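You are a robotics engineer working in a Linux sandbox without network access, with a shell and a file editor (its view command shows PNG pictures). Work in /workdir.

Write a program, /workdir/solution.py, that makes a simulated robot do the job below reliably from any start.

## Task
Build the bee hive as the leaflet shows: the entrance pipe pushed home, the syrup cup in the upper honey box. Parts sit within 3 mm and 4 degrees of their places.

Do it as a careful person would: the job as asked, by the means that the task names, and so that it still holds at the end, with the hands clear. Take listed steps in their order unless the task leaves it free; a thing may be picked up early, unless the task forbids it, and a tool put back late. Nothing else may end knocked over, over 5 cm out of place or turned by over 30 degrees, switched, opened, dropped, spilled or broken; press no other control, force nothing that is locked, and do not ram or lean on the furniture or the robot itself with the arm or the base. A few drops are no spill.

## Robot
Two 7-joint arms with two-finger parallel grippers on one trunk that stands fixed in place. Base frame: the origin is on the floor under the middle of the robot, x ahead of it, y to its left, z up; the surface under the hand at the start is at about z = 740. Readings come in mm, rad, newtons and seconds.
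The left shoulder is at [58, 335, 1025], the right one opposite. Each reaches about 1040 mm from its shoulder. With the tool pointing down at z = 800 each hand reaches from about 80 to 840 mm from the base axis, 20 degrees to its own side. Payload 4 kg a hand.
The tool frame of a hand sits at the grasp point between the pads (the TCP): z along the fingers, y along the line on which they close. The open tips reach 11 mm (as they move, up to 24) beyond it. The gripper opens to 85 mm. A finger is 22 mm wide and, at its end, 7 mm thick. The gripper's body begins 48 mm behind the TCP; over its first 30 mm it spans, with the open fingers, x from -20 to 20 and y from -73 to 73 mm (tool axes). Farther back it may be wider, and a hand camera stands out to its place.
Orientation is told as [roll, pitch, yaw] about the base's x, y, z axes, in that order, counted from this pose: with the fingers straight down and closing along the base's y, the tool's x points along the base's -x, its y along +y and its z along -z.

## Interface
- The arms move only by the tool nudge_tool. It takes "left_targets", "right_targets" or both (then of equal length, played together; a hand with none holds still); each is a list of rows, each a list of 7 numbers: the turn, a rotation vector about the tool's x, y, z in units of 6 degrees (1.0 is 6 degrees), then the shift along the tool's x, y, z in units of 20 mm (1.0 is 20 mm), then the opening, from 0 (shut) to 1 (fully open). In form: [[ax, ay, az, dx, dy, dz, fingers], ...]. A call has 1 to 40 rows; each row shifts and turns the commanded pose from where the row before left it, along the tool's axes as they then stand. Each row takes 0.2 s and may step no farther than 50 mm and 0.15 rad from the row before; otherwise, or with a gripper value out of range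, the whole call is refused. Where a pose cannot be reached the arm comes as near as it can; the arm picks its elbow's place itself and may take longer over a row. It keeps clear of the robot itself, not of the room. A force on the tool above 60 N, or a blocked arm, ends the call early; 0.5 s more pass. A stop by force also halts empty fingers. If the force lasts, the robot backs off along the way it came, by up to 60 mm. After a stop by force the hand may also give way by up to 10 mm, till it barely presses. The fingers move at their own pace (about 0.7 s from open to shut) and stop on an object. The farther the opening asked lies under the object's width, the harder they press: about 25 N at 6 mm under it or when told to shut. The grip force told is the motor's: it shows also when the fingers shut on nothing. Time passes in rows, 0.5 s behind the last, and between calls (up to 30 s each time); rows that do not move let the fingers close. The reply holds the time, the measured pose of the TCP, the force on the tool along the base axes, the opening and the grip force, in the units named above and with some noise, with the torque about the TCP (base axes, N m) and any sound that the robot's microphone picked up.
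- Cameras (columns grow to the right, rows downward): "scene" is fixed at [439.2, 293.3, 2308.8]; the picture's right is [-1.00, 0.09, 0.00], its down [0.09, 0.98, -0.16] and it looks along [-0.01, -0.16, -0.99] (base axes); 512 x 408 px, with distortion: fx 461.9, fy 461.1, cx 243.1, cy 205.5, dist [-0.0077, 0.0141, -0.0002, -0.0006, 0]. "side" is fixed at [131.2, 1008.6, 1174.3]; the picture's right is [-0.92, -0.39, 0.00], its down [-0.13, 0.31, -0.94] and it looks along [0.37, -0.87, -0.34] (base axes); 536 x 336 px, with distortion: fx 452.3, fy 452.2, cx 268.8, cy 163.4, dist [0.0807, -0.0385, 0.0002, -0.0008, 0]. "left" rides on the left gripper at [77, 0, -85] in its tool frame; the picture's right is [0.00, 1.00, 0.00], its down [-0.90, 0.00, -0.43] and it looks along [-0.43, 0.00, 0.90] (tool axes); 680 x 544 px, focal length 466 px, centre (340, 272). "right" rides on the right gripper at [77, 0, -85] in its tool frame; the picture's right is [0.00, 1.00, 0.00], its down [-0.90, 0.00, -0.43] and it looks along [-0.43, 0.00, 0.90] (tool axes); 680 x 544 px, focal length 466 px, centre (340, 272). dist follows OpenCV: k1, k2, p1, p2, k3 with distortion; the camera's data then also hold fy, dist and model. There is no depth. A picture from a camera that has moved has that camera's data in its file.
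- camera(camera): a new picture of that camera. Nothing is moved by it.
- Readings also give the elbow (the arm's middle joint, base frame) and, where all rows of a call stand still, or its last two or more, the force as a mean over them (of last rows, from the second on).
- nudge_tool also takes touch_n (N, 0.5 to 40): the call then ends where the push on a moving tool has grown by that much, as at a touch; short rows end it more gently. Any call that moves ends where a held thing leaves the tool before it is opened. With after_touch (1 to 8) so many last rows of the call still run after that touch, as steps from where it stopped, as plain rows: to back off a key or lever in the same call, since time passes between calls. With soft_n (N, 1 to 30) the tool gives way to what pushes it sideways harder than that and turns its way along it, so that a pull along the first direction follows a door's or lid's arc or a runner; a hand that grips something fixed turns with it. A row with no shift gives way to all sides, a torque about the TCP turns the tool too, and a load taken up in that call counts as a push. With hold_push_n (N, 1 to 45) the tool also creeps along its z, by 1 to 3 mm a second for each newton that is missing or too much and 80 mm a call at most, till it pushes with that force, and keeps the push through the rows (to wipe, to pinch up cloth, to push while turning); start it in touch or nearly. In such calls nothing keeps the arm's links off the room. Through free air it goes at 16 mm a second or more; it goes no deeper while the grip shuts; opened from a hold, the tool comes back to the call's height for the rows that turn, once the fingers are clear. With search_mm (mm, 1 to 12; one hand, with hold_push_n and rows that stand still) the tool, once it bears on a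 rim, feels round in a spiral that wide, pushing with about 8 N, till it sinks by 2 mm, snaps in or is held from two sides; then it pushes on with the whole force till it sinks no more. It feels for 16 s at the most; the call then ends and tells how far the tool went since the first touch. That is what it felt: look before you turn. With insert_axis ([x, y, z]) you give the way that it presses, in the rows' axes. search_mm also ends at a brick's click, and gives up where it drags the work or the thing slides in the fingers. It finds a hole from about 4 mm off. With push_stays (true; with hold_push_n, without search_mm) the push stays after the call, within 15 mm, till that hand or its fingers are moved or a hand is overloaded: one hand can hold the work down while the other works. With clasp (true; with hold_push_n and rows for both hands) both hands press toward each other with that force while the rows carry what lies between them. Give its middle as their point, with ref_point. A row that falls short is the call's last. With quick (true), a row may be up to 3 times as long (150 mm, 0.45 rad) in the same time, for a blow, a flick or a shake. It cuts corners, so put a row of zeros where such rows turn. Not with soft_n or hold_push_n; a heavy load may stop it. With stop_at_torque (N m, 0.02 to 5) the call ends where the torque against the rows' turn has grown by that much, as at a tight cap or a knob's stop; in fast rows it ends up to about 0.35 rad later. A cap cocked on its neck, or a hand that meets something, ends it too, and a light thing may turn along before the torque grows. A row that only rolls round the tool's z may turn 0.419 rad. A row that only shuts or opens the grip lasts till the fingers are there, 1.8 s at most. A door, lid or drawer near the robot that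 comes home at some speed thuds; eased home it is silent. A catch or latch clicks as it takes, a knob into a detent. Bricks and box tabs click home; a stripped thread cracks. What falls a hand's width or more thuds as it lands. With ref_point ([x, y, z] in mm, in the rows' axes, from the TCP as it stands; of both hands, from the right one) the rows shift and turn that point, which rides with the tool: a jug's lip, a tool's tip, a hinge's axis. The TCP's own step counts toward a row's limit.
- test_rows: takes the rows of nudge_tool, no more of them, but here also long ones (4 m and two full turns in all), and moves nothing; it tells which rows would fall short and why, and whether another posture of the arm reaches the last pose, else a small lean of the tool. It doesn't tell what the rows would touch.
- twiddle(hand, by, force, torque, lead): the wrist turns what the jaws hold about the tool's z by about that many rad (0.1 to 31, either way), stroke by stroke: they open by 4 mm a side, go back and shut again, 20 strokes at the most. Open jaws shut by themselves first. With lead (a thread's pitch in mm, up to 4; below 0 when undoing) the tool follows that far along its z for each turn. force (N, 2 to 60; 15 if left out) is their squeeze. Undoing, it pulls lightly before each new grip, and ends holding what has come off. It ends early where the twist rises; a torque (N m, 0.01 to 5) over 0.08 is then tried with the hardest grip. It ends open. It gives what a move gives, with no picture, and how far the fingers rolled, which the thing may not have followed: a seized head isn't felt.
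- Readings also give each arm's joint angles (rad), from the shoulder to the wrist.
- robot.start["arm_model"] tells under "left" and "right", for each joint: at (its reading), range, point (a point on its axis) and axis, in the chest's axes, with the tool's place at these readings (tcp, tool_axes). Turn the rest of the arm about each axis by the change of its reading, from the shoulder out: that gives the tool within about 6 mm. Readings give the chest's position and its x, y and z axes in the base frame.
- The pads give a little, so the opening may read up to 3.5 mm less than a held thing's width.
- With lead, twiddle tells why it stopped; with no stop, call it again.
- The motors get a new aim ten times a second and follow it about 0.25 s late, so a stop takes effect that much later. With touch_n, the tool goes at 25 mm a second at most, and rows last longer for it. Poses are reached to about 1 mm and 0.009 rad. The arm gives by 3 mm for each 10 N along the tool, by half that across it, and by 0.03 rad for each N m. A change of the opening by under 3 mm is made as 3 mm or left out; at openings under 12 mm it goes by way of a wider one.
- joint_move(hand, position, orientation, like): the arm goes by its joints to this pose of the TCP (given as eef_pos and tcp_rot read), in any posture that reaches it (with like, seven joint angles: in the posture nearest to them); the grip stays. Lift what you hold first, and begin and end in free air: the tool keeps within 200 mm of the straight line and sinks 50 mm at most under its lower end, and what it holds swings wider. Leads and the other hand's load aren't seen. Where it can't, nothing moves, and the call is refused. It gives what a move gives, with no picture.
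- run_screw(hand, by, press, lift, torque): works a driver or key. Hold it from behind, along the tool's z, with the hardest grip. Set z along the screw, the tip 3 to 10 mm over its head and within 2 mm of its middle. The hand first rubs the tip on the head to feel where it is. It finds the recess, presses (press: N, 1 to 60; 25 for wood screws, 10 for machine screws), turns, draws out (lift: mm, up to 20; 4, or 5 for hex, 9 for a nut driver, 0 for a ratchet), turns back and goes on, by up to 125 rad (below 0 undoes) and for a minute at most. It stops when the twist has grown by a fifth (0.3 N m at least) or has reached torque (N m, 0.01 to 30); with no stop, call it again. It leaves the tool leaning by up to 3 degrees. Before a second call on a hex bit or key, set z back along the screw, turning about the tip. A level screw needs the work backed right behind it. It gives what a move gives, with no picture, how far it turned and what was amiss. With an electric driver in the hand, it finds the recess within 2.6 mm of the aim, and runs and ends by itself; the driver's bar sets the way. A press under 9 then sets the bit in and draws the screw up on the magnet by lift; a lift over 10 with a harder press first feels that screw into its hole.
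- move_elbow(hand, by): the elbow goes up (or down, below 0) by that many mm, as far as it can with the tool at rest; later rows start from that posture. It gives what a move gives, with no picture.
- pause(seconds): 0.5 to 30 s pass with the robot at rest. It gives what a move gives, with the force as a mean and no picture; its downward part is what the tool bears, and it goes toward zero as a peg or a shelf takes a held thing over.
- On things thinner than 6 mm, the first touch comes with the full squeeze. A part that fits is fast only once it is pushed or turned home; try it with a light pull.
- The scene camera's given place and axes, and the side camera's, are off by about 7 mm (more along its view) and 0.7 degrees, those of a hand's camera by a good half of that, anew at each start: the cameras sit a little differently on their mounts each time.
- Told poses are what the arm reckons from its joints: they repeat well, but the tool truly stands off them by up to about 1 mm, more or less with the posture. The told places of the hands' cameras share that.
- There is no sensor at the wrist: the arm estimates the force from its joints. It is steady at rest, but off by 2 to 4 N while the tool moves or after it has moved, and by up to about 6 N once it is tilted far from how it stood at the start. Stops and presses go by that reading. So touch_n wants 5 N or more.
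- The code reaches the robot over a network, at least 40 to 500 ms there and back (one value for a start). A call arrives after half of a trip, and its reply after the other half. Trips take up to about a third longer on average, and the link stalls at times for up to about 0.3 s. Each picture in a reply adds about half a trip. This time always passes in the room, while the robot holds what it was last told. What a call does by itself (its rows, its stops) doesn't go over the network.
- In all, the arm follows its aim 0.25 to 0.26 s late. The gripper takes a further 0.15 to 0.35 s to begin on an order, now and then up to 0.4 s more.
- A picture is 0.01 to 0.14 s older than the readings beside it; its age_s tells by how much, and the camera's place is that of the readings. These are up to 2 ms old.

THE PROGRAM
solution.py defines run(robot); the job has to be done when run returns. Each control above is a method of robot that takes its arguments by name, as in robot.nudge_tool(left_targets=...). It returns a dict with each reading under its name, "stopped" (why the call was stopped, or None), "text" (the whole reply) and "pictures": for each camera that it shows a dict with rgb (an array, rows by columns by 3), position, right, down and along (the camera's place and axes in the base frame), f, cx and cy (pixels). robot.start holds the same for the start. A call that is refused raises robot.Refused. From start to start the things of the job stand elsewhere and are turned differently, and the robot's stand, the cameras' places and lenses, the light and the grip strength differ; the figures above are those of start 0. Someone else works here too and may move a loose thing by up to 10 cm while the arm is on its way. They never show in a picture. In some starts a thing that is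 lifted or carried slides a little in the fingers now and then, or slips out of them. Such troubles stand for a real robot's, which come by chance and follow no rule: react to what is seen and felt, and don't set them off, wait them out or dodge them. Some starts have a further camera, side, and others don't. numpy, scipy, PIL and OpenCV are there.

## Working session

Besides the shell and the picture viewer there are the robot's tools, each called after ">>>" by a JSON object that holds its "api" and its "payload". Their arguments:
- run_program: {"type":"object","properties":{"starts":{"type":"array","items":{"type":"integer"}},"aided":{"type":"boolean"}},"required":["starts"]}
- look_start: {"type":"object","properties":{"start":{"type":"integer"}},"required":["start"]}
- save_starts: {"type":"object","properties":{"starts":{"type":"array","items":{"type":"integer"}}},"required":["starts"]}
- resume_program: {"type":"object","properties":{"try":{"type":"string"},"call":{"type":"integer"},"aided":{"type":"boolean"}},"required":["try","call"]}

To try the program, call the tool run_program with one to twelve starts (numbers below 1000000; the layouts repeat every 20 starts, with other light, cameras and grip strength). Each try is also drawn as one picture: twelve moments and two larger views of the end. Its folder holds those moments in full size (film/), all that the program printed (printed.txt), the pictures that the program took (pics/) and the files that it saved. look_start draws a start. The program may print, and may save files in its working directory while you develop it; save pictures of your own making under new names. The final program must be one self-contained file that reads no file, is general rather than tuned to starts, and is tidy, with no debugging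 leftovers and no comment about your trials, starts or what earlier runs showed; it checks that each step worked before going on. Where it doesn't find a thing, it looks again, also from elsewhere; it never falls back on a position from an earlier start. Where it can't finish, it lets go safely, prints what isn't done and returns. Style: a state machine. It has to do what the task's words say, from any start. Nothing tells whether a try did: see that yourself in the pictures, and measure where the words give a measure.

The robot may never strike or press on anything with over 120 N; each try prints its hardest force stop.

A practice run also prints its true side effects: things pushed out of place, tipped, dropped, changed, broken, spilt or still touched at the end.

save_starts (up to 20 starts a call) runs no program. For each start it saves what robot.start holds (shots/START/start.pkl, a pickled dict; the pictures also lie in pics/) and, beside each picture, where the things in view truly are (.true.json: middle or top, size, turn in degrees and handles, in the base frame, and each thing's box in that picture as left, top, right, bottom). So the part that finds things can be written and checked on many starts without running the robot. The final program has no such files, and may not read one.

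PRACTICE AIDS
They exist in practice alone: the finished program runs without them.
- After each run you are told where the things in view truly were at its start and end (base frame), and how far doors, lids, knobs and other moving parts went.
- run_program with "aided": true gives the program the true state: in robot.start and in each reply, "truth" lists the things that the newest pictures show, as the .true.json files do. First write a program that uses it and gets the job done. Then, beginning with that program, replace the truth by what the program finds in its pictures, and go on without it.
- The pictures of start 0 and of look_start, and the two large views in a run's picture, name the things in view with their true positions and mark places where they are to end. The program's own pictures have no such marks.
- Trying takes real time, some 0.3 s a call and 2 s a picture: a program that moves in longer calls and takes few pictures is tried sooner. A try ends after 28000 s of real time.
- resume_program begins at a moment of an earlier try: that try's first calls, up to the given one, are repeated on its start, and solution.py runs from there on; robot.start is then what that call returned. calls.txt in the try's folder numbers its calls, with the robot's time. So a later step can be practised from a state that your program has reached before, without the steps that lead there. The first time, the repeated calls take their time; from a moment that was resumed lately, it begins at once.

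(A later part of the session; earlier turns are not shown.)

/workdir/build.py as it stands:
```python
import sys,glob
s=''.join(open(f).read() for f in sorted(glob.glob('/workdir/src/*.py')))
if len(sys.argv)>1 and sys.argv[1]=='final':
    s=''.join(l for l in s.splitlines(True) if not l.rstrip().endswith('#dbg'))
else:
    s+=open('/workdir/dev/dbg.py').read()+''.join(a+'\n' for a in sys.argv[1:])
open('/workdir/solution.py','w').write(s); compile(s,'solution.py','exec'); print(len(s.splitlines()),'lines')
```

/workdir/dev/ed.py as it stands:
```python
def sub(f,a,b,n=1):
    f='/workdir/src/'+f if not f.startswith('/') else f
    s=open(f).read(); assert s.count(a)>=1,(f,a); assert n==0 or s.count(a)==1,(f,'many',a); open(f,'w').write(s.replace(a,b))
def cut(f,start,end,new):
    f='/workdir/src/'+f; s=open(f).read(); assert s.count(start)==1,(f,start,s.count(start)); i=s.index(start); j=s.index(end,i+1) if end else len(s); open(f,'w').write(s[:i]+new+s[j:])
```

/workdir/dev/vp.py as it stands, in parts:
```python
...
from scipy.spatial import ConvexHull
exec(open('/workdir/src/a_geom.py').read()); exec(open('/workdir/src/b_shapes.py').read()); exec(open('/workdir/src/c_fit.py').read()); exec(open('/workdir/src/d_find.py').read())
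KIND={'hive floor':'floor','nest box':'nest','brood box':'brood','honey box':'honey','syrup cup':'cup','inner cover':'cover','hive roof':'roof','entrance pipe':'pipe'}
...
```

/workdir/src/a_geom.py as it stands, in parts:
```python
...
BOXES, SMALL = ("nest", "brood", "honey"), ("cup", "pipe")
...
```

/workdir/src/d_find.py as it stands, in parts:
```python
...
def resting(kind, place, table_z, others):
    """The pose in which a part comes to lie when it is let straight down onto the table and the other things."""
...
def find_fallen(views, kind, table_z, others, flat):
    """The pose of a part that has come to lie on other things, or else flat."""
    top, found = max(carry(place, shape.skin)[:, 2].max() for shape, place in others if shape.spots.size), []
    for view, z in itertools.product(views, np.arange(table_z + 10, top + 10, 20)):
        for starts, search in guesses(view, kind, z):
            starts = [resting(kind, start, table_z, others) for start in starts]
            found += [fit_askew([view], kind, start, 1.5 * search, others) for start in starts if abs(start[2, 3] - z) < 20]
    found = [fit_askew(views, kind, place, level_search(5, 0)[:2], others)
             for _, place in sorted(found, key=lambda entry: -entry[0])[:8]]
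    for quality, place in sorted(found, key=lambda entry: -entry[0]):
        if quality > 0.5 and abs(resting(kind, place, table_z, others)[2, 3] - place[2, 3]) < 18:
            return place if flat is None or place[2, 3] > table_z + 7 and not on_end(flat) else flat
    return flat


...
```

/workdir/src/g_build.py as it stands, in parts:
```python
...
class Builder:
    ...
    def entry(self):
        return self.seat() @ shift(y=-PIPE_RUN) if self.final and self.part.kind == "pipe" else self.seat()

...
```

```bash
cd /workdir && sed -n 251,720p src/g_build.py
```

```text
        """Gauges the pipe in the entrance, and has it pushed again unless it is home and square."""
        first, nest = self.carrier().kind == "nest", self.built[1]
        arm = self.plan.arm if first else self.nearest_arm(carry(nest.place, -300 * Y))
        for attempt in range(2 if first else 1):
            view = self.look_at(arm, self.part, distance=170, again=attempt > 0)
            located = self.refine(view, nest)
            fit, miss = self.gauge_pipe(view)
            DBG.log("verify", DBG.fmt(miss), round(fit.presence, 2), fit.count, DBG.true("pipe", fit.place))  #dbg
            if located and first:
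                self.gauge_floor(view)
            if located and fit.presence > 0.5 and fit.count > 50:
                out, roll = -miss[1], abs(miss[4])
                self.pipe_home = out < 2.7 and roll < 8.5 * DEG
                good = self.pipe_home and not (first and out > 1.9 and self.pushes < 3)
                self.part.place = self.seats()[0] @ shift(y=-out)
                if not good and self.pushes < PIPE_PUSHES and self.make_plan():
                    return self.inspect
                break
        else:
            if first:
                self.part.place = self.on_table(self.entry())
                raise Setback("the entrance pipe is not to be seen in its hole")
        if first and self.pipe_home:
            print("The entrance pipe is home.")
        self.note_built()
        return self.choose

    def recover(self):
        """Frees the hands, setting down what is still held, and starts the step anew."""
        if self.planner is None:
            return self.survey
        if self.plan:
            arm = self.plan.arm
            self.planner.failed.append((arm, self.plan.take))
            self.let_go(self.planner.other(arm))
            if self.held is not None and self.gripping(arm, self.part) and not self.in_entrance():
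                return self.put_aside
            if self.held is not None and not self.in_entrance():
                self.part.place = resting(self.part.kind, arm.tool() @ self.held, self.table_z, self.bodies())
                self.let_go(arm)
                return self.find_dropped
            self.let_go(arm)
        if self.part and self.in_entrance():
            if self.setbacks < 3:
                return self.verify_pipe
            self.note_built()
        elif self.part:
            self.part.sure = False
        return self.choose

    def find_dropped(self):
        """Looks from two sides where the part that left the hand has come to lie."""
        part, self.part.sure = self.part, False
        self.search(part, [self.look_at(self.plan.arm, part, distance=330, again=k > 0) for k in range(2)])
        return self.choose

    def put_aside(self):
        """Carries the part in the hand to a free place on the table."""
        arm, others, kind = self.plan.arm, self.bodies(self.part), self.part.kind
        self.final, below = False, self.on_table(arm.tool() @ self.held)
        if self.planner.vacant(kind, below, others, 3.0) or norm(below - self.origin) < 5:
            self.plan = self.plan._replace(seat=below)
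            return self.put_down
        spots = itertools.islice(self.planner.free_places(kind, others, self.origin[:2, 3]), 6)
        costs = [(self.planner.effort(arm, spot @ self.plan.grip) + norm(spot - self.origin) / 300
                  + crowding(kind, spot, self.plan.grip, others, self.table_z), spot)
                 for places in spots for spot in places]
        cost, spot = min(costs, key=lambda entry: entry[0], default=(np.inf, None))
        self.plan = self.plan._replace(seat=spot if np.isfinite(cost) else self.origin)
        return self.bring

    def give_up(self):
        """Lowers what is held until it rests, lets go, and tells what is not done."""
        print("Not done: " + ", ".join(NAMES[kind] for kind in self.to_do()) + ".")
        for arm in self.arms:
            with contextlib.suppress(Setback, self.refused):
                if self.held is not None and arm is self.plan.arm and not self.in_entrance():
                    self.travel(arm, self.tool_for(raised(self.origin, HOVER)))
            with contextlib.suppress(Setback, self.refused):
                if self.held is not None and arm is self.plan.arm and not self.in_entrance():
                    arm.creep(raised(arm.aim, self.table_z - (arm.aim @ self.held)[2, 3]), touch=10)
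                self.let_go(arm)
                self.send_to_rest(arm)
        return None

    def finish(self):
        for arm in self.arms:
            self.send_to_rest(arm)
        print("The hive is built." if self.pipe_home else "Not done: the entrance pipe is not quite home.")
        return None

    # ------------------------------------------------------------ what is where

    def things(self):
        return self.built + self.loose + self.leaflet

    def to_do(self):
        steps = list(STEPS)
        for part in self.built:
            steps.remove(part.kind)
        return steps

    def note_built(self):
        self.loose.remove(self.part)
        self.built.append(self.part)
        self.part, self.setbacks, self.planner.failed = None, 0, []
        DBG.errors(self)  #dbg

    def bodies(self, without=None):
        in_hand = self.part if self.held is not None else None
        return bodies_of(thing for thing in self.things() if thing is not without and thing is not in_hand)

    def carrier(self):
        """The top storey of the hive so far."""
        return next(part for part in reversed(self.built) if part.kind not in SMALL)

    def toward_axis(self):
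        """A small level shift that spends the pegs' play on bringing the hive back over the floor's middle."""
        way = (self.built[0].place - self.carrier().place)[:2, 3]
        outward = unit((self.seat()[:3, 3] - self.plan.arm.shoulder)[:2])       # a hand that presses down slides out
        return way * 1.8 / max(norm(way), 1.8) - 0.35 * outward

    def seats(self):
        carrier, kind = self.carrier(), self.part.kind
        if kind == "pipe":
            return [self.built[1].place @ PIPE_HOME]
        count = {"cup": 16, "roof": 2}.get(kind, 1)
        height = PLATE if kind == "cup" else STOREY[carrier.kind]
        return [carrier.place @ upright(0, 0, height, 2 * np.pi * k / count) for k in range(count)]

    def seat(self):
        """Where the plan takes the part, by the newest measure of the hive."""
        if not self.final:
            return self.plan.seat
        return min(self.seats(), key=lambda seat: angle_between(seat, self.plan.seat))

    def entry(self):
        return self.seat() @ shift(y=-PIPE_RUN) if self.final and self.part.kind == "pipe" else self.seat()

    def in_entrance(self):
        if self.part.kind != "pipe":
            return False
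        place = self.part.place if self.held is None else self.plan.arm.tool() @ self.held
        x, y, z = step_between(self.seats()[0], place)[:3]
        return abs(x) < 4 and abs(z) < 5 and -19 < y < 5

    def on_table(self, place):
        level = upright(*place[:2, 3], self.table_z, yaw_of(place))
        return level @ ON_END if on_end(place) else level

    def askew(self, part):
        """Whether a loose part lies on something other than the table."""
        step = step_between(self.on_table(part.place), part.place)
        return part in self.loose and (norm(step[:3]) > 7 or norm(step[3:]) > 3 * DEG)

    def tool_for(self, place):
        return place @ inverse(self.held)

    def tools_over(self, place, *heights):
        return [self.tool_for(raised(place, height)) for height in heights]

    def height_left(self):
        return (self.plan.arm.tool() @ self.held)[2, 3] - self.seat()[2, 3]

    def nearest_arm(self, point):
        return min(self.arms, key=lambda arm: norm(arm.shoulder - point))

    def make_plan(self, arm=None):
        """Plans the part's way, by a stopover where no single grip serves well; returns whether there is one."""
        kind, others, planner = self.part.kind, self.bodies(self.part), self.planner
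        for _ in range(6):
            if self.in_entrance():
                firm = self.carrier().kind == "nest" and step_between(self.part.place, self.seats()[0])[1] > 3
                plan = direct = planner.push(self.seats()[0], others, self.built[1].place, firm, arm)
            elif kind != self.to_do()[0] or on_end(self.part.place) or self.askew(self.part):
                plan, direct = planner.removal(kind, self.part.place, others, self.keep_clear, arm), None
            else:
                task = (kind, self.part.place, self.seats(), others, self.built[1].place if kind == "pipe" else None)
                plan = direct = planner.plan(*task, favourite=arm)
                if plan is None or plan.cost > 3:
                    plan = planner.stopover(*task, limit=plan.cost - 1 if plan else np.inf, favourite=arm) or plan
            if plan is None:
                return False
            self.plan, self.final = plan, plan is direct
            DBG.log("plan", kind, plan.arm.name, round(plan.cost, 2), self.final, np.round(split(plan.take)[1] / DEG), plan.hold is not None)  #dbg
            if plan.arm is not arm or planner.confirmed(plan, self.part.place, self.entry()):
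                break
            planner.failed += [(plan.arm, plan.take)] * 4
        return True

    # ------------------------------------------------------------ looking

    def sweep(self, spots):
        """Pictures of the whole table from high up."""
        views = []
        for arm in self.arms:
            self.send_to_rest(self.arms[arm is self.arms[0]])
            arm.set_fingers(OPEN)
            own = []
            for x, y, heading, lean in spots:
                goal = viewing_pose((x, arm.side * y, self.table_z + 20), 440, arm.side * heading * DEG, lean * DEG)
                self.travel(arm, goal)
                own.append(arm.look())
                DBG.save(own[-1], "sweep")  #dbg
            if arm.table_tint is None:
                arm.table_tint = np.median([view.table_tint for view in own], axis=0)
            for view in own:
                view.table_tint = arm.table_tint
            self.send_to_rest(arm)
            views += own
        return views

    def look_at(self, arm, part, like=None, distance=250, again=False):
        """A picture of the part from a clear, easy pose; again asks for another side than the last time."""
        other, like = self.planner.other(arm), arm.aim if like is None else like
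        target, others = part.middle() + HEIGHT[part.kind] / 2 * Z, self.bodies(part)
        options, outline = [], carry(part.place, part.shape.skin[::6]) + Z
        from_front = part is self.part and self.in_entrance()
        for k, lean, more in itertools.product(range(16), np.arange(-20 * from_front, 51, 10) * DEG, (0, 70, 140)):
            tool = viewing_pose(target, distance + more, split(like)[0] + k * np.pi / 8, lean)
            turned = angle_between(tool, like)
            frontal = unit(target - carry(tool, CAMERA_AT)) @ part.place[:3, 1]
            options.append((2 * self.planner.effort(arm, tool, 0) + 0.4 * abs(turned - 1.2 * again) + lean ** 2
                            + more / 100 + 4 * from_front * max(0, 0.55 - frontal), tool))
        limit, best = np.inf, None
        for cost, tool in sorted(options, key=lambda option: option[0]):
            if cost >= limit:
                break
            cost += 3 * hidden(outline, carry(tool, CAMERA_AT), others).mean()
            if cost < limit and clear(carry(tool, hand_skin(OPEN)), self.bodies(), 22.0) \
                    and arm.distance(tool, other, other.rest) > 25:
                limit, best = cost, tool
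        if best is None:
            raise Setback(f"the {arm.name} hand cannot get a view of the {NAMES[part.kind]}")
        self.send_to_rest(other)
        self.travel(arm, best, OPEN)
        view = arm.look()
        DBG.save(view, "at_" + part.kind)  #dbg
        return view

    def fit(self, view, part, start, spread, search):
        others = self.bodies(part)
        if self.held is not None and part is not self.part:
            others.append((self.part.shape, self.plan.arm.tool() @ self.held))
        search = search[:2] if part.kind == "cup" and self.held is None else search
        return rate(view, part.kind, fit_shape(view, part.shape, start, spread, search, others), others)

    def move_to(self, part, place):
        """Notes a part's new pose; the hive moves as one."""
        change = levelled(place) @ inverse(part.place)
        for member in self.built if part in self.built else ():
            member.place = levelled(change @ member.place)
        if part not in self.built:
            part.place, part.sure = place, True

    def gauge_pipe(self, view):
        """Fits the pipe in the entrance; returns the fit and its step from home, taken at the pipe's neck."""
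        home, axes = self.seats()[0] @ PIPE_NECK, steps_about(PIPE_NECK)
        spread = np.array([1, 3, 0.6, 0.02, 0.1, 0.03])[:, None] * axes
        starts = [home @ shift(y=-out) @ turn(PIPE_DROOP * X) @ turn(roll * Y) @ inverse(PIPE_NECK)
                  for out in (2, 10, 18) for roll in (0, -0.2, 0.2)]
        fit = max((self.fit(view, self.part, start, spread, np.array([[2], [5], [0.1]]) * axes[[0, 1, 4]])
                   for start in starts), key=lambda fit: fit.presence)
        return fit, step_between(home, fit.place @ PIPE_NECK)

    def gauge_floor(self, view):
        """Notes where the floor lies under the nest box, which the pipe has pushed to the back of the pegs' play."""
        floor, nest = self.built[:2]
        fit = self.fit(view, floor, floor.place, np.array([1.5, 1.5, 0.05, 3e-4, 3e-4, 0.02]), level_search(3, DEG))
        aside = step_between(nest.place, fit.place)[0] * (fit.support > 0.5 and fit.count > 25)
        floor.place = nest.place @ shift(np.clip(0.75 * aside, -1, 1), -0.4, -STOREY["floor"])

    def refine(self, view, part, reach=10.0, least=60):
        """Fits a part near where it is believed to be; returns whether it is there."""
        small = part.kind in SMALL
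        if part is self.part and self.in_entrance():
            fit, miss = self.gauge_pipe(view)
            fit.place = self.seats()[0] @ shift(*miss[:2])
        else:
            spread = ASKEW_SPREAD / 3 if self.askew(part) else np.array([5, 5, 0.4 if small else 1.5, 0.003, 0.003, 0.1])
            turn_range = reach * (1.2 if small else 0.4) * DEG
            fit = self.fit(view, part, part.place, spread, level_search(reach, turn_range))
            if fit.presence < 0.65:
                wider = self.fit(view, part, part.place, spread, level_search(reach + 15, turn_range))
                fit = wider if wider.presence > fit.presence + 0.1 else fit
        DBG.fitted(self, part, fit)  #dbg
        if fit.presence < 0.5 or fit.count < (least / 2 if small else least):
            return False
        self.move_to(part, fit.place)
        return True

    def sight(self, arm, part, like=None, needed=True):
        """Measures a part from close by, searching for it if it is not where it was."""
        for attempt in range(4):
            view = self.look_at(arm, part, like, again=attempt == 2)
            if part.kind == "pipe":
                self.search(part, [view])
            if self.refine(view, part):
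                if part in self.loose:
                    others = self.bodies(part)
                    part.place = max(twins(part.kind, part.place), key=lambda twin: peg_evidence(
                        view, part.shape, twin, others) + 1.5 * (angle_between(twin, part.place) < 0.1))
                return self.glance(view, part)
            if not self.search(part, [view]) and attempt:
                wide = [self.look_at(arm, part, distance=420, again=k > 0) for k in range(2)]
                if not self.search(part, wide) and not self.search(part, self.sweep(FIRST_SWEEP + SECOND_SWEEP)):
                    break
            if self.planner.effort(arm, tool_pose(part.middle() + 150 * Z, 0, 0.5)) > 3:
                arm = self.nearest_arm(part.middle())
        part.sure = True
        if needed:
            raise Setback(f"the {NAMES[part.kind]} is not to be found")

    def search(self, part, views):
        """Looks through the pictures for a part that was moved or dropped; returns whether it is there."""
        together = self.built if part in self.built else [part]
        known = [thing for thing in self.built + self.loose if thing not in together and thing.sure]
        found = recognise(views, [part.kind], part.place[2, 3] if part in self.built else self.table_z, known)
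        DBG.log("search", part.kind, [(f.place[:3, 3].round(), round(f.worth, 2)) for f in found])  #dbg
        place = found[0].place if found else None
        if part in self.loose and len(views) == 2:
            place = find_fallen(views, part.kind, self.table_z, bodies_of(known), place)
            DBG.log("fallen", None if place is None else (place[:3, 3].round(), round(np.arccos(place[2, 2]) / DEG), DBG.true(part.kind, place)))  #dbg
        if place is not None:
            self.move_to(part, place)
        return place is not None

    def glance(self, view, sighted):
        """Notes which other loose parts in the picture are no longer where they were."""
        for part in self.loose:
            if part is not sighted and share_shown(view, part.kind, part.place, self.bodies(part)) > 0.75:
                fit = self.fit(view, part, part.place, FLAT_SPREAD, level_search(10, 4 * DEG))
                part.sure = fit.presence > 0.42
                if not part.sure: DBG.log("unsure", part.kind, round(fit.support, 2), round(fit.quality, 2))  #dbg

    def examine(self, arm, with_hive=False):
        """Measures how the part hangs in the hand, and checks that the hive is still below it."""
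        self.check_grip(arm)
        other = self.planner.other(arm)
        view, part = arm.look([other.fingers()]), self.part
        DBG.save(view, "held_" + part.kind)  #dbg
        start = arm.tool() @ self.held
        axes = steps_about(inverse(start) @ tool_pose(carry(arm.tool(), 15 * Z), split(arm.tool())[0]))
        twist = 0.1 * (part.kind == "cover")        # it can turn about its round knob
        sunk, slid = (0.3, 0.3, 4, 0.006, 0.05, 0.006 + twist), (4, 1, 5, 0.03, 0.06, 0.03 + twist)
        trials = ((sunk, (1, 1, 4, 0, 0.04, 0), [0]), (sunk, (1, 0, 4, 0, 0.12, twist), [0, 6, 12, 18]),
                  (slid, (3, 3, 4, 0, 0, 0.03), [0]), (slid, (10, 0, 6, 0, 0.2, 2 * twist), [0, 8, 16]))
        best, found = None, -1
        for spread, ranges, depths in trials:
            if found < 0.62:
                spread, search = np.array([spread, ranges])[..., None] * axes
                fit = max((self.fit(view, part, raised(start, -depth), spread, search[search.any(1)])
                           for depth in depths), key=lambda fit: fit.support)
                if max(fit.support, fit.tag_support[PLAIN]) > found + 0.1:
                    best, found = fit, max(fit.support, fit.tag_support[PLAIN])
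        DBG.inhand(self, best)  #dbg
        if found < 0.42:
            raise Setback(f"the {NAMES[part.kind]} does not hang in the hand as it should")
        self.held = inverse(arm.tool()) @ best.place
        if with_hive:
            carrier = self.carrier()
            fit = self.fit(view, carrier, carrier.place, np.array([2, 2, 1, 0.003, 0.003, 0.02]),
                           level_search(3, 0.02))
            DBG.fitted(self, carrier, fit)  #dbg
            if fit.count > 25 and fit.support < 0.3:
                raise Setback("the hive is not where it was")
            if part.kind in SMALL and fit.support > 0.55 and fit.count > 90:
                self.move_to(carrier, fit.place)

    # ------------------------------------------------------------ moving

    def travel(self, arm, goal, opening=None):
        """Goes to the goal over everything on the table, with the fingers at the opening from half way up."""
        carrying = self.held is not None and arm is self.plan.arm
        if not carrying:
            arm.straighten()
        skin = hand_skin(max(arm.gap(), opening or 0))
        if carrying:
            skin = np.vstack([skin, carry(self.held, self.part.shape.skin)])
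        lowest = self.table_z + (80 if self.planner else 285)
        other, route, room = self.arms[arm is self.arms[0]], None, -np.inf
        detours = [[shift(*offset) @ end] for offset in 140 * circle(Z, 1, 8)[0] + 70 * Z for end in (goal, arm.aim)]
        lanes = [self.planner.lane(arm, self.part.kind, goal, self.bodies())] if carrying else []
        for detour in lanes + [[]] + detours:
            if room < 30 and all(arm.strain(corner) < 1 for corner in detour):
                poses = arm.route([arm.aim, *detour, goal], skin, self.bodies(), lowest)
                rooms = np.sort([arm.distance(tool, other, other.tool()) for tool in poses])
                if rooms[:3].mean() > room + 2 and not (detour and max(map(arm.strain, poses)) > 1.1):
                    route, room = poses, rooms[:3].mean()
                    if detour or lanes: DBG.log("lane" if lanes and detour is lanes[0] else "detour", len(detour), len(poses), round(room))  #dbg
        if opening is not None and opening != arm.opening:
            if route[0][2, 3] > arm.aim[2, 3] + 1:
                arm.go(route[0])
            arm.opening = float(opening)
        arm.go(*route, pitch=25.0 if carrying else 40.0)

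    def send_to_rest(self, arm):
        if norm(step_between(arm.aim, arm.rest)) > 6:
            try:
                self.travel(arm, arm.rest)
            except Setback:
                arm.unwind()

    def gripping(self, arm, part):
        return arm.opening < GRIPS[part.kind].width and abs(arm.gap() - GRIPS[part.kind].width) < 5

    def check_grip(self, arm):
        if not self.gripping(arm, self.part):
            raise Setback(f"the {NAMES[self.part.kind]} has left the hand")

    def take_hold(self, arm, part, grip):
        """Comes down on the part, after a last look from just above it, and closes the fingers."""
        self.travel(arm, raised(part.place @ grip, HOVER), opening_for(part.kind))
        view = arm.look([self.planner.other(arm).fingers()])
        DBG.save(view, "over_" + part.kind)  #dbg
        if not self.refine(view, part, 4.0, 40):
            raise Setback(f"the {NAMES[part.kind]} is not where it was")
        goal = part.place @ grip
        if arm.creep(raised(goal, 28), raised(goal, 12), goal) and (arm.tool() - goal)[2, 3] > 3:
            raise Setback(f"the fingers met something on their way to the {NAMES[part.kind]}")
        arm.set_fingers(max(0, GRIPS[part.kind].width - 12))
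        arm.play([arm.aim])
        DBG.log("gap", arm.gap(), "F", arm.force().round(0), DBG.fmt(step_between(part.place @ grip, arm.tool())))  #dbg
        if not self.gripping(arm, part):
            raise Setback(f"the fingers did not close on the {NAMES[part.kind]}")

    def let_go(self, arm):
        """Opens a hand that is low or shut, and lifts it clear."""
        if self.held is not None and arm is self.plan.arm:
            self.held, opening = None, opening_for(self.part.kind)
        elif arm.opening < GRIPS["nest"].width:
            opening = opening_for("nest")
            arm.move(arm.tool())
        else:
            return
        arm.set_fingers(opening)
        arm.go(raised(arm.aim, 30), pitch=8.0)

    def slide_in(self, arm):
        """Pushes the pipe along its hole in small steps, and eases off again; returns whether it is inside."""
        holder, seat = self.planner.other(arm), self.seat()
        anchor, axis, free_force = inverse(holder.tool()) @ seat, seat[:3, 1], arm.force()
        along = np.concatenate([axis @ arm.aim[:3, :3], np.zeros(3)])
        braced, begun = self.plan.hold is not None, self.in_entrance()
        goal = arm.tool() if begun else self.tool_for(self.entry())
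        for _ in range(25):
            goal = shift(*(2 if begun else 3) * axis) @ goal
            stopped = arm.move(nudged(goal, arm.bias), pitch=1.5)
            self.check_grip(arm)
            home = holder.tool() @ anchor if braced else seat
            out, push = -step_between(home, arm.tool() @ self.held)[1], (free_force - arm.force()) @ axis
            miss = step_between(arm.tool(), goal)
            if out > 25:
                arm.bias = arm.bias + 0.6 * (miss - (miss @ along) * along)
            DBG.log(f"<{out:.1f} {push:.0f}N {DBG.fmt(step_between(home, arm.tool() @ self.held)[[0, 2]])}>", end="")  #dbg
            limit = 7 if out > 18 else 40 if out > 4 else 20 if braced and begun else 9
            if stopped or push > limit or out < (-3 if braced else -1) or norm((home - seat)[:3, 3]) > 3 + limit / 3:
                break
        arm.bias = arm.bias - (arm.bias @ along) * along
        arm.move(nudged(arm.tool(), arm.bias), pitch=2.0)
        self.move_to(self.built[1], (holder.tool() @ anchor if braced else seat) @ inverse(PIPE_HOME))
        return out < 18


def run(robot):
    Builder(robot).run()
```

```bash
cd /workdir && cat > /tmp/e.py <<'EOF'
exec(open('dev/ed.py').read())
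sub('d_find.py','''    for quality, place in sorted(found, key=lambda entry: -entry[0]):
        if quality > 0.5 and abs(resting(kind, place, table_z, others)[2, 3] - place[2, 3]) < 18:''','''    least = 0.65 if kind in SMALL else 0.5
    for quality, place in sorted(found, key=lambda entry: -entry[0]):
        if quality > least and abs(resting(kind, place, table_z, others)[2, 3] - place[2, 3]) < 18:''')
EOF
python3 /tmp/e.py && python3 build.py && cat dev/dbg.py | head -120; cat dev/drift.py
```

```text
2001 lines


import pickle, time as _time
SPOIL=None; STOP_AT=None
class _Dbg:
    KIND={'hive floor':'floor','nest box':'nest','brood box':'brood','honey box':'honey','syrup cup':'cup','inner cover':'cover','hive roof':'roof','entrance pipe':'pipe'}
    def __init__(s): s.n=0; s.f=None; s.truth=None; s.t=0; s.b=None; s.calls=0; s.last=None
    def log(s,*a,end='\n'):
        if s.f is None: s.f=open('log.txt','w')
        print('   ',*a,end=end,file=s.f,flush=True)
    def fmt(s,v): return '['+' '.join(f'{x:.1f}' for x in v*np.array([1,1,1,57.3,57.3,57.3])[:len(v)])+']'
    def state(s,b,st):
        if STOP_AT and st.__name__=='choose' and b.built and STOP_AT in [p.kind for p in b.built]: b.to_do=lambda:[]
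        s.b=b; s.log(f"\n== {st.__name__} {b.part.kind if b.part else ''} t={s.t} call={s.calls} cpu={_time.process_time():.0f}")
    def reply(s,arm,control,r):
        s.calls+=1; s.t=r.get('t',s.t)
        if r.get('truth') and control=='camera': s.truth=r['truth']
        if control=='camera': s.last=(r['pictures'][arm.name],{k:v for k,v in arm.reading.items() if k not in('pictures','arm_model')})
        if r.get('stopped'): s.log('STOP',arm.name,r['stopped'][:160])
        for l in r['text'].split('\n'):
            if any(w in l for w in('sound','heard','click','thud','fell short','falls short','felt')): s.log('TEXT',l[:200])
    def save(s,view,name):
        s.n+=1; b=s.b; pic=dict(s.last[0]); pic['rgb']=cv2.imencode('.png',np.ascontiguousarray(pic['rgb']))[1].tobytes()
        pickle.dump({'truth':s.truth,'pic':pic,'read':s.last[1],'hand':view.hand,'camera':view.camera,'tint':view.table_tint,'held':b.held,'table_z':b.table_z,
                     'things':[(t.kind,t.place,t is b.part,t in b.built) for t in b.things()]},open(f'v{s.n:03d}_{name}.pkl','wb'))
        if name!='sweep': s.log(f'pic {s.n} {name} {view.hand} call={s.calls}')
    def true(s,kind,place):
        c=[t for t in s.truth or [] if s.KIND.get(t['name'])==kind]
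        if not c: return ''
        off={'floor':(0,-17.5),'pipe':(0,12.5)}.get(kind,(0,0)); m=carry(place,(*off,HEIGHT[kind]/2)); t=min(c,key=lambda t:norm(np.array(t['centre'])-m))
        return f"true-est {s.fmt(np.r_[np.array(t['centre'][:2])-m[:2],t['foot_top_z'][0]-place[2,3]])} yaw {wrap(t['yaw']*DEG-yaw_of(place))/DEG:.1f} tilt {t['tilt']}"
    def fitted(s,b,part,fit): s.log('fit',part.kind,s.fmt(step_between(part.place,fit.place)),f'sup {fit.support:.2f} p {fit.presence:.2f} n {fit.count}',s.true(part.kind,fit.place))
    def inhand(s,b,fit):
        if fit.place is None: return s.log('inhand none')
        T=b.plan.arm.tool(); d=inverse(T)@fit.place@inverse(b.held)
        s.log('inhand',b.part.kind,s.fmt(step_between(np.eye(4),d)),f'sup {fit.support:.2f} n {fit.count}',s.true(b.part.kind,fit.place))
    def spoil(s,b):
        if SPOIL is not None: b.held=b.held@shift(*SPOIL)
    def aligned(s,b): s.log('aligned',s.fmt(step_between(b.entry(),b.plan.arm.tool()@b.held)),'bias',s.fmt(b.plan.arm.bias))
    def errors(s,b): s.log('built',[(t['name'][:5],[int(x) for x in t['centre']],int(t['yaw']),t['tilt']) for t in s.truth or [] if norm(np.array(t['centre'][:2])-b.built[0].place[:2,3])<100])
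DBG=_Dbg()
_print=print
def print(*a,**k):
    if 'file' in k: return _print(*a,**k)
    DBG.log('PRINT',*a)
    if 'Setback' in str(a[0]) or 'Not done' in str(a[0]) or 'built' in str(a[0]): _print(*[str(x)[:150] for x in a],**k)
def end_first():
    _mp=Builder.make_plan; DBG.stood=False
    def mp(self,arm=None):
        global grips
        if self.part.kind=='pipe' and on_end(self.part.place): DBG.stood=True
        if self.part.kind!='pipe' or DBG.stood: return _mp(self,arm)
        g=grips; grips=lambda k:[(gr,gr,0) for _,gr,_ in laying_grips()[::4]]; others=self.bodies(self.part); plan=None
        for places in itertools.islice(self.planner.free_places('pipe',others,(self.part.place[:2,3]+self.built[0].place[:2,3])/2),12):
            plan=self.planner.plan('pipe',self.part.place,[p@ON_END for p in places],others,favourite=arm)
            if plan: break
        grips=g
        if not plan: DBG.stood=True; print('Setback (dbg): cannot stand'); return _mp(self,arm)
        self.plan,self.final=plan,False; return True
    Builder.make_plan=mp
def droppy(kinds,far=55):
    _bring=Builder.bring; done=[]
    def bring(self):
        if not self.final or self.part in done or self.part.kind not in kinds: return _bring(self)
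        done.append(self.part); arm=self.plan.arm
        rng=np.random.default_rng(int(abs(self.arms[0].shoulder[0]*1000+self.built[0].place[0,3]))+len(self.built))
        a=arm.aim; goal=self.tool_for(raised(self.entry(),HOVER)); self.travel(arm,goal)
        d=rng.uniform(0,{'nest':120,'pipe':30}.get(self.part.kind,far)); goal=shift(*d*unit((a-goal)[:2,3]))@goal
        arm.go(goal); DBG.log('PRINT DROP',self.part.kind,round(d)); arm.set_fingers(GRIPS[self.part.kind].width+6)
        raise Setback(f'(dbg) dropped {self.part.kind} {d:.0f}')
    Builder.bring=bring
import sys,glob,pickle,re,numpy as np
for d in sorted(sum([glob.glob('/workdir/runs/'+a) for a in sys.argv[1:]],[])):
    L=open(d+'/log.txt').read().split('\n')
    b=[eval(l.strip()[6:]) for l in L if l.strip().startswith('built')]
    if not b or not b[-1]: continue
    hands=[]
    for l in L:
        m=re.match(r'\s+plan (\w+) (\w+)',l)
        if m: last=m.group(2)[0]
        if 'is in place' in l and 'pipe' not in l and 'cup' not in l: hands.append(last)
    b=b[-1]; f=[x for x in b if x[0]=='hive ' and x[1][2]<770][0]; y=np.radians(f[2])
    c=np.array(f[1][:2])+17.5*np.array([-np.sin(y),np.cos(y)])
    s=sorted([x for x in b if x is not f and x[0] not in('entra','syrup')],key=lambda x:x[1][2])
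    print(d[-11:],f[2],''.join(hands),' '.join(f"({x[1][0]-c[0]:.1f},{x[1][1]-c[1]:.1f},{(x[2]-f[2]+90)%180-90})" for x in s))
```

>>> {"api": "run_program", "payload": {"starts": [80,82,83,84,85,86,87,88,89,90,92,93], "aided": true}}

```text
start 80: the program ran to its end; ended at 658 s after 323 calls; force stops 0; side effects: none; picture: runs/031_start80/film.png
truly, at the start (base frame, mm): hive floor middle [374.0, -8.0, 757.0], turned 67.0 degrees; nest box middle [380.0, 243.0, 771.0], turned 92.0 degrees; brood box middle [573.0, -87.0, 766.0], turned -125.0 degrees; honey box middle [371.0, -195.0, 762.0], turned 74.0 degrees; honey box middle [601.0, 212.0, 762.0], turned 114.0 degrees; syrup cup middle [418.0, 402.0, 752.0], turned -5.0 degrees; inner cover middle [559.0, 482.0, 750.0], turned -139.0 degrees; hive roof middle [522.0, -441.0, 772.0], turned 139.0 degrees; entrance pipe middle [301.0, -398.0, 752.0], turned 7.0 degrees; hive leaflet middle [806.0, 16.0, 873.0], turned -99.0 degrees
truly, at the end (base frame, mm): hive floor middle [373.0, -7.0, 757.0], turned 67.0 degrees; nest box middle [357.0, 0.0, 793.0], turned 66.0 degrees; brood box middle [357.0, 0.0, 838.0], turned 66.0 degrees; honey box middle [356.0, 0.0, 874.0], turned 66.0 degrees; honey box middle [356.0, 1.0, 906.0], turned 66.0 degrees; syrup cup middle [356.0, 1.0, 900.0], turned -164.0 degrees; inner cover middle [356.0, 1.0, 926.0], turned 66.0 degrees; hive roof middle [357.0, 2.0, 952.0], turned 66.0 degrees; entrance pipe middle [416.0, -25.0, 785.0], turned 66.0 degrees
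The hive is built.

start 82: the program ran to its end; ended at 568 s after 314 calls; force stops 0; side effects: none; picture: runs/031_start82/film.png
truly, at the start (base frame, mm): hive floor middle [431.0, -12.0, 757.0], turned -81.0 degrees; nest box middle [401.0, 165.0, 771.0], turned -173.0 degrees; brood box middle [556.0, -207.0, 766.0], turned -14.0 degrees; honey box middle [389.0, -228.0, 762.0], turned -84.0 degrees; honey box middle [579.0, 220.0, 762.0], turned -170.0 degrees; syrup cup middle [283.0, 194.0, 752.0], turned 29.0 degrees; inner cover middle [539.0, 395.0, 750.0], turned -153.0 degrees; hive roof middle [546.0, -446.0, 772.0], turned 90.0 degrees; entrance pipe middle [373.0, -372.0, 752.0], turned 72.0 degrees; hive leaflet middle [804.0, 6.0, 873.0], turned -92.0 degrees
truly, at the end (base frame, mm): hive floor middle [435.0, -11.0, 757.0], turned -82.0 degrees; nest box middle [452.0, -8.0, 793.0], turned -82.0 degrees; brood box middle [452.0, -8.0, 838.0], turned -82.0 degrees; honey box middle [452.0, -9.0, 874.0], turned -81.0 degrees; honey box middle [452.0, -9.0, 906.0], turned -81.0 degrees; syrup cup middle [453.0, -9.0, 900.0], turned 82.0 degrees; inner cover middle [452.0, -9.0, 926.0], turned -81.0 degrees; hive roof middle [452.0, -9.0, 952.0], turned 98.0 degrees; entrance pipe middle [388.0, -17.0, 785.0], turned -81.0 degrees
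The hive is built.

start 83: the program ran to its end; ended at 759 s after 420 calls; force stops 0; side effects: none; picture: runs/031_start83/film.png
truly, at the start (base frame, mm): hive floor middle [467.0, 70.0, 757.0], turned 126.0 degrees; nest box middle [399.0, 275.0, 771.0], turned -168.0 degrees; brood box middle [616.0, -162.0, 766.0], turned -61.0 degrees; honey box middle [417.0, -166.0, 762.0], turned 35.0 degrees; honey box middle [579.0, 280.0, 762.0], turned 92.0 degrees; syrup cup middle [367.0, 466.0, 752.0], turned -90.0 degrees; inner cover middle [674.0, 484.0, 750.0], turned 3.0 degrees; hive roof middle [584.0, -378.0, 772.0], turned 165.0 degrees; entrance pipe middle [410.0, -297.0, 752.0], turned -126.0 degrees; hive leaflet middle [834.0, 133.0, 873.0], turned -89.0 degrees
truly, at the end (base frame, mm): hive floor middle [458.0, 65.0, 757.0], turned 126.0 degrees; nest box middle [444.0, 55.0, 793.0], turned 126.0 degrees; brood box middle [444.0, 55.0, 838.0], turned 126.0 degrees; honey box middle [443.0, 55.0, 874.0], turned 127.0 degrees; honey box middle [443.0, 55.0, 906.0], turned 127.0 degrees; syrup cup middle [444.0, 54.0, 900.0], turned 173.0 degrees; inner cover middle [443.0, 55.0, 926.0], turned 127.0 degrees; hive roof middle [443.0, 54.0, 952.0], turned 127.0 degrees; entrance pipe middle [496.0, 92.0, 785.0], turned 126.0 degrees
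Setback: the entrance pipe meets something on its way down
Setback: the right hand was stopped: stopped in row 3 (right hand): the held thing left the tool; the commanded pose is now the measured one
The hive is built.

start 84: the program ran to its end; ended at 620 s after 310 calls; force stops 0; side effects: none; picture: runs/031_start84/film.png
truly, at the start (base frame, mm): hive floor middle [627.0, 91.0, 757.0], turned -101.0 degrees; nest box middle [472.0, 257.0, 771.0], turned -86.0 degrees; brood box middle [690.0, -103.0, 766.0], turned -177.0 degrees; honey box middle [480.0, -137.0, 762.0], turned -129.0 degrees; honey box middle [692.0, 280.0, 762.0], turned -107.0 degrees; syrup cup middle [485.0, 428.0, 752.0], turned 59.0 degrees; inner cover middle [632.0, 465.0, 750.0], turned 87.0 degrees; hive roof middle [684.0, -346.0, 772.0], turned -175.0 degrees; entrance pipe middle [468.0, 99.0, 752.0], turned 98.0 degrees
truly, at the end (base frame, mm): hive floor middle [630.0, 91.0, 757.0], turned -101.0 degrees; nest box middle [647.0, 88.0, 793.0], turned -101.0 degrees; brood box middle [647.0, 89.0, 838.0], turned -101.0 degrees; honey box middle [648.0, 88.0, 906.0], turned -101.0 degrees; honey box middle [647.0, 88.0, 874.0], turned -101.0 degrees; syrup cup middle [648.0, 88.0, 900.0], turned -65.0 degrees; inner cover middle [647.0, 87.0, 926.0], turned -101.0 degrees; hive roof middle [648.0, 88.0, 952.0], turned -101.0 degrees; entrance pipe middle [583.0, 100.0, 785.0], turned -100.0 degrees
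The hive is built.

start 85: the program ran to its end; ended at 711 s after 404 calls; force stops 0; side effects: none; picture: runs/031_start85/film.png
truly, at the start (base frame, mm): hive floor middle [611.0, 47.0, 757.0], turned -88.0 degrees; nest box middle [500.0, 260.0, 771.0], turned 148.0 degrees; brood box middle [704.0, -149.0, 766.0], turned 24.0 degrees; honey box middle [510.0, -121.0, 762.0], turned -112.0 degrees; honey box middle [717.0, 206.0, 762.0], turned 96.0 degrees; syrup cup middle [542.0, 469.0, 752.0], turned -154.0 degrees; inner cover middle [800.0, 388.0, 750.0], turned 126.0 degrees; hive roof middle [653.0, -385.0, 772.0], turned 40.0 degrees; entrance pipe middle [493.0, -392.0, 752.0], turned -154.0 degrees
truly, at the end (base frame, mm): hive floor middle [614.0, 47.0, 757.0], turned -88.0 degrees; nest box middle [632.0, 48.0, 793.0], turned -88.0 degrees; brood box middle [632.0, 48.0, 838.0], turned -88.0 degrees; honey box middle [633.0, 48.0, 906.0], turned -87.0 degrees; honey box middle [632.0, 47.0, 874.0], turned -88.0 degrees; syrup cup middle [634.0, 48.0, 900.0], turned 118.0 degrees; inner cover middle [633.0, 48.0, 926.0], turned -87.0 degrees; hive roof middle [633.0, 48.0, 952.0], turned 93.0 degrees; entrance pipe middle [568.0, 45.0, 785.0], turned -88.0 degrees
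Setback: the honey box is not where it was
Setback: the right hand falls short of its place
The hive is built.

start 86: the program ran to its end; ended at 745 s after 348 calls; force stops 0; side effects: none; picture: runs/031_start86/film.png
truly, at the start (base frame, mm): hive floor middle [608.0, 8.0, 757.0], turned -89.0 degrees; nest box middle [520.0, 161.0, 771.0], turned 92.0 degrees; brood box middle [702.0, -146.0, 766.0], turned 173.0 degrees; honey box middle [500.0, -174.0, 762.0], turned -109.0 degrees; honey box middle [705.0, 180.0, 762.0], turned 145.0 degrees; syrup cup middle [546.0, 397.0, 752.0], turned -108.0 degrees; inner cover middle [702.0, 420.0, 750.0], turned -42.0 degrees; hive roof middle [669.0, -377.0, 772.0], turned -108.0 degrees; entrance pipe middle [456.0, -360.0, 752.0], turned 24.0 degrees
truly, at the end (base frame, mm): hive floor middle [614.0, 9.0, 757.0], turned -89.0 degrees; nest box middle [632.0, 9.0, 793.0], turned -89.0 degrees; brood box middle [633.0, 8.0, 838.0], turned -89.0 degrees; honey box middle [632.0, 8.0, 906.0], turned -90.0 degrees; honey box middle [632.0, 8.0, 874.0], turned -89.0 degrees; syrup cup middle [633.0, 8.0, 900.0], turned 142.0 degrees; inner cover middle [632.0, 8.0, 926.0], turned -89.0 degrees; hive roof middle [632.0, 8.0, 952.0], turned -89.0 degrees; entrance pipe middle [568.0, 8.0, 785.0], turned -89.0 degrees
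Setback: the nest box is not where it was
The hive is built.

start 87: the program ran to its end; ended at 601 s after 334 calls; force stops 0; side effects: none; picture: runs/031_start87/film.png
truly, at the start (base frame, mm): hive floor middle [508.0, 141.0, 757.0], turned -85.0 degrees; nest box middle [384.0, 323.0, 771.0], turned 171.0 degrees; brood box middle [589.0, -59.0, 766.0], turned -121.0 degrees; honey box middle [411.0, -52.0, 762.0], turned -178.0 degrees; honey box middle [575.0, 324.0, 762.0], turned -69.0 degrees; syrup cup middle [432.0, 475.0, 752.0], turned -115.0 degrees; inner cover middle [650.0, 591.0, 750.0], turned 63.0 degrees; hive roof middle [581.0, -305.0, 772.0], turned -162.0 degrees; entrance pipe middle [410.0, -250.0, 752.0], turned -13.0 degrees; hive leaflet middle [839.0, 235.0, 873.0], turned -102.0 degrees
truly, at the end (base frame, mm): hive floor middle [510.0, 142.0, 757.0], turned -85.0 degrees; nest box middle [527.0, 144.0, 793.0], turned -85.0 degrees; brood box middle [526.0, 144.0, 838.0], turned -85.0 degrees; honey box middle [527.0, 144.0, 906.0], turned -85.0 degrees; honey box middle [527.0, 144.0, 874.0], turned -85.0 degrees; syrup cup middle [527.0, 144.0, 900.0], turned -154.0 degrees; inner cover middle [526.0, 145.0, 926.0], turned -85.0 degrees; hive roof middle [527.0, 144.0, 952.0], turned 95.0 degrees; entrance pipe middle [462.0, 138.0, 785.0], turned -84.0 degrees
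Setback: the honey box is not where it was
The hive is built.

start 88: the program ran to its end; ended at 580 s after 316 calls; force stops 0; side effects: none; picture: runs/031_start88/film.png
truly, at the start (base frame, mm): hive floor middle [484.0, -63.0, 757.0], turned -178.0 degrees; nest box middle [588.0, 109.0, 771.0], turned -104.0 degrees; brood box middle [650.0, -326.0, 766.0], turned -117.0 degrees; honey box middle [482.0, -273.0, 762.0], turned -94.0 degrees; honey box middle [673.0, -101.0, 762.0], turned 108.0 degrees; syrup cup middle [436.0, 261.0, 752.0], turned 140.0 degrees; inner cover middle [709.0, 329.0, 750.0], turned 6.0 degrees; hive roof middle [598.0, -514.0, 772.0], turned 175.0 degrees; entrance pipe middle [468.0, -435.0, 752.0], turned -133.0 degrees
truly, at the end (base frame, mm): hive floor middle [484.0, -66.0, 757.0], turned -179.0 degrees; nest box middle [484.0, -84.0, 793.0], turned -178.0 degrees; brood box middle [483.0, -83.0, 838.0], turned -178.0 degrees; honey box middle [483.0, -84.0, 906.0], turned -177.0 degrees; honey box middle [483.0, -84.0, 874.0], turned -178.0 degrees; syrup cup middle [483.0, -84.0, 900.0], turned 144.0 degrees; inner cover middle [482.0, -85.0, 926.0], turned -177.0 degrees; hive roof middle [483.0, -84.0, 952.0], turned 3.0 degrees; entrance pipe middle [481.0, -19.0, 785.0], turned -178.0 degrees
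The hive is built.

start 89: the program ran to its end; ended at 721 s after 359 calls; force stops 0; side effects: none; picture: runs/031_start89/film.png
truly, at the start (base frame, mm): hive floor middle [432.0, -25.0, 757.0], turned 94.0 degrees; nest box middle [388.0, 138.0, 771.0], turned -91.0 degrees; brood box middle [526.0, -197.0, 766.0], turned -94.0 degrees; honey box middle [343.0, -217.0, 762.0], turned 126.0 degrees; honey box middle [559.0, 147.0, 762.0], turned 2.0 degrees; syrup cup middle [496.0, 275.0, 752.0], turned 85.0 degrees; inner cover middle [480.0, 444.0, 750.0], turned -62.0 degrees; hive roof middle [454.0, -418.0, 772.0], turned -10.0 degrees; entrance pipe middle [324.0, -427.0, 752.0], turned 31.0 degrees; hive leaflet middle [764.0, -73.0, 873.0], turned -100.0 degrees
truly, at the end (base frame, mm): hive floor middle [431.0, -26.0, 757.0], turned 95.0 degrees; nest box middle [414.0, -28.0, 793.0], turned 95.0 degrees; brood box middle [414.0, -28.0, 838.0], turned 94.0 degrees; honey box middle [414.0, -28.0, 874.0], turned 94.0 degrees; honey box middle [414.0, -27.0, 906.0], turned 95.0 degrees; syrup cup middle [413.0, -28.0, 900.0], turned -45.0 degrees; inner cover middle [413.0, -27.0, 926.0], turned 95.0 degrees; hive roof middle [413.0, -26.0, 952.0], turned 95.0 degrees; entrance pipe middle [478.0, -23.0, 785.0], turned 94.0 degrees
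Setback: the left hand was stopped: stopped in row 3 (left hand): the held thing left the tool; the commanded pose is now the measured one
The hive is built.

start 90: the program ran to its end; ended at 587 s after 333 calls; force stops 0; side effects: none; picture: runs/031_start90/film.png
truly, at the start (base frame, mm): hive floor middle [525.0, -37.0, 757.0], turned -97.0 degrees; nest box middle [509.0, 197.0, 771.0], turned -177.0 degrees; brood box middle [734.0, -81.0, 766.0], turned -92.0 degrees; honey box middle [553.0, -254.0, 762.0], turned -136.0 degrees; honey box middle [711.0, 185.0, 762.0], turned -52.0 degrees; syrup cup middle [444.0, 356.0, 752.0], turned -111.0 degrees; inner cover middle [693.0, 396.0, 750.0], turned -55.0 degrees; hive roof middle [775.0, -459.0, 772.0], turned 161.0 degrees; entrance pipe middle [488.0, -453.0, 752.0], turned 49.0 degrees
truly, at the end (base frame, mm): hive floor middle [534.0, -37.0, 757.0], turned -98.0 degrees; nest box middle [552.0, -40.0, 793.0], turned -98.0 degrees; brood box middle [552.0, -40.0, 838.0], turned -98.0 degrees; honey box middle [552.0, -40.0, 874.0], turned -98.0 degrees; honey box middle [552.0, -41.0, 906.0], turned -98.0 degrees; syrup cup middle [552.0, -41.0, 900.0], turned 128.0 degrees; inner cover middle [552.0, -40.0, 926.0], turned -98.0 degrees; hive roof middle [551.0, -41.0, 952.0], turned 82.0 degrees; entrance pipe middle [488.0, -31.0, 785.0], turned -98.0 degrees
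The hive is built.

start 92: the program ran to its end; ended at 624 s after 332 calls; force stops 0; side effects: none; picture: runs/031_start92/film.png
truly, at the start (base frame, mm): hive floor middle [462.0, 82.0, 757.0], turned -92.0 degrees; nest box middle [319.0, 241.0, 771.0], turned -84.0 degrees; brood box middle [550.0, -97.0, 766.0], turned -84.0 degrees; honey box middle [370.0, -128.0, 762.0], turned 33.0 degrees; honey box middle [496.0, 276.0, 762.0], turned -62.0 degrees; syrup cup middle [288.0, 460.0, 752.0], turned 7.0 degrees; inner cover middle [632.0, 484.0, 750.0], turned -161.0 degrees; hive roof middle [462.0, -354.0, 772.0], turned 26.0 degrees; entrance pipe middle [319.0, -277.0, 752.0], turned 17.0 degrees; hive leaflet middle [781.0, 136.0, 873.0], turned -86.0 degrees
truly, at the end (base frame, mm): hive floor middle [470.0, 83.0, 757.0], turned -92.0 degrees; nest box middle [488.0, 82.0, 793.0], turned -92.0 degrees; brood box middle [488.0, 82.0, 838.0], turned -91.0 degrees; honey box middle [487.0, 81.0, 906.0], turned -91.0 degrees; honey box middle [487.0, 82.0, 874.0], turned -91.0 degrees; syrup cup middle [487.0, 82.0, 900.0], turned -64.0 degrees; inner cover middle [487.0, 82.0, 926.0], turned -92.0 degrees; hive roof middle [487.0, 81.0, 952.0], turned -91.0 degrees; entrance pipe middle [424.0, 84.0, 785.0], turned -92.0 degrees
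The hive is built.

start 93: the program ran to its end; ended at 783 s after 366 calls; force stops 0; side effects: none; picture: runs/031_start93/film.png
truly, at the start (base frame, mm): hive floor middle [433.0, -52.0, 757.0], turned -179.0 degrees; nest box middle [431.0, 129.0, 771.0], turned 91.0 degrees; brood box middle [626.0, -124.0, 766.0], turned -72.0 degrees; honey box middle [442.0, -238.0, 762.0], turned -107.0 degrees; honey box middle [627.0, 63.0, 762.0], turned -99.0 degrees; syrup cup middle [711.0, 255.0, 752.0], turned 105.0 degrees; inner cover middle [603.0, 409.0, 750.0], turned 81.0 degrees; hive roof middle [646.0, -461.0, 772.0], turned 173.0 degrees; entrance pipe middle [457.0, -366.0, 752.0], turned -25.0 degrees; hive leaflet middle [848.0, -56.0, 873.0], turned -95.0 degrees
truly, at the end (base frame, mm): hive floor middle [432.0, -65.0, 757.0], turned 180.0 degrees; nest box middle [432.0, -83.0, 793.0], turned 180.0 degrees; brood box middle [430.0, -83.0, 838.0], turned -180.0 degrees; honey box middle [430.0, -83.0, 874.0], turned -180.0 degrees; honey box middle [430.0, -83.0, 906.0], turned -180.0 degrees; syrup cup middle [431.0, -84.0, 900.0], turned -73.0 degrees; inner cover middle [430.0, -83.0, 926.0], turned -180.0 degrees; hive roof middle [430.0, -83.0, 952.0], turned 0.0 degrees; entrance pipe middle [432.0, -18.0, 785.0], turned 180.0 degrees
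Setback: the entrance pipe is not where it was
The hive is built.
```

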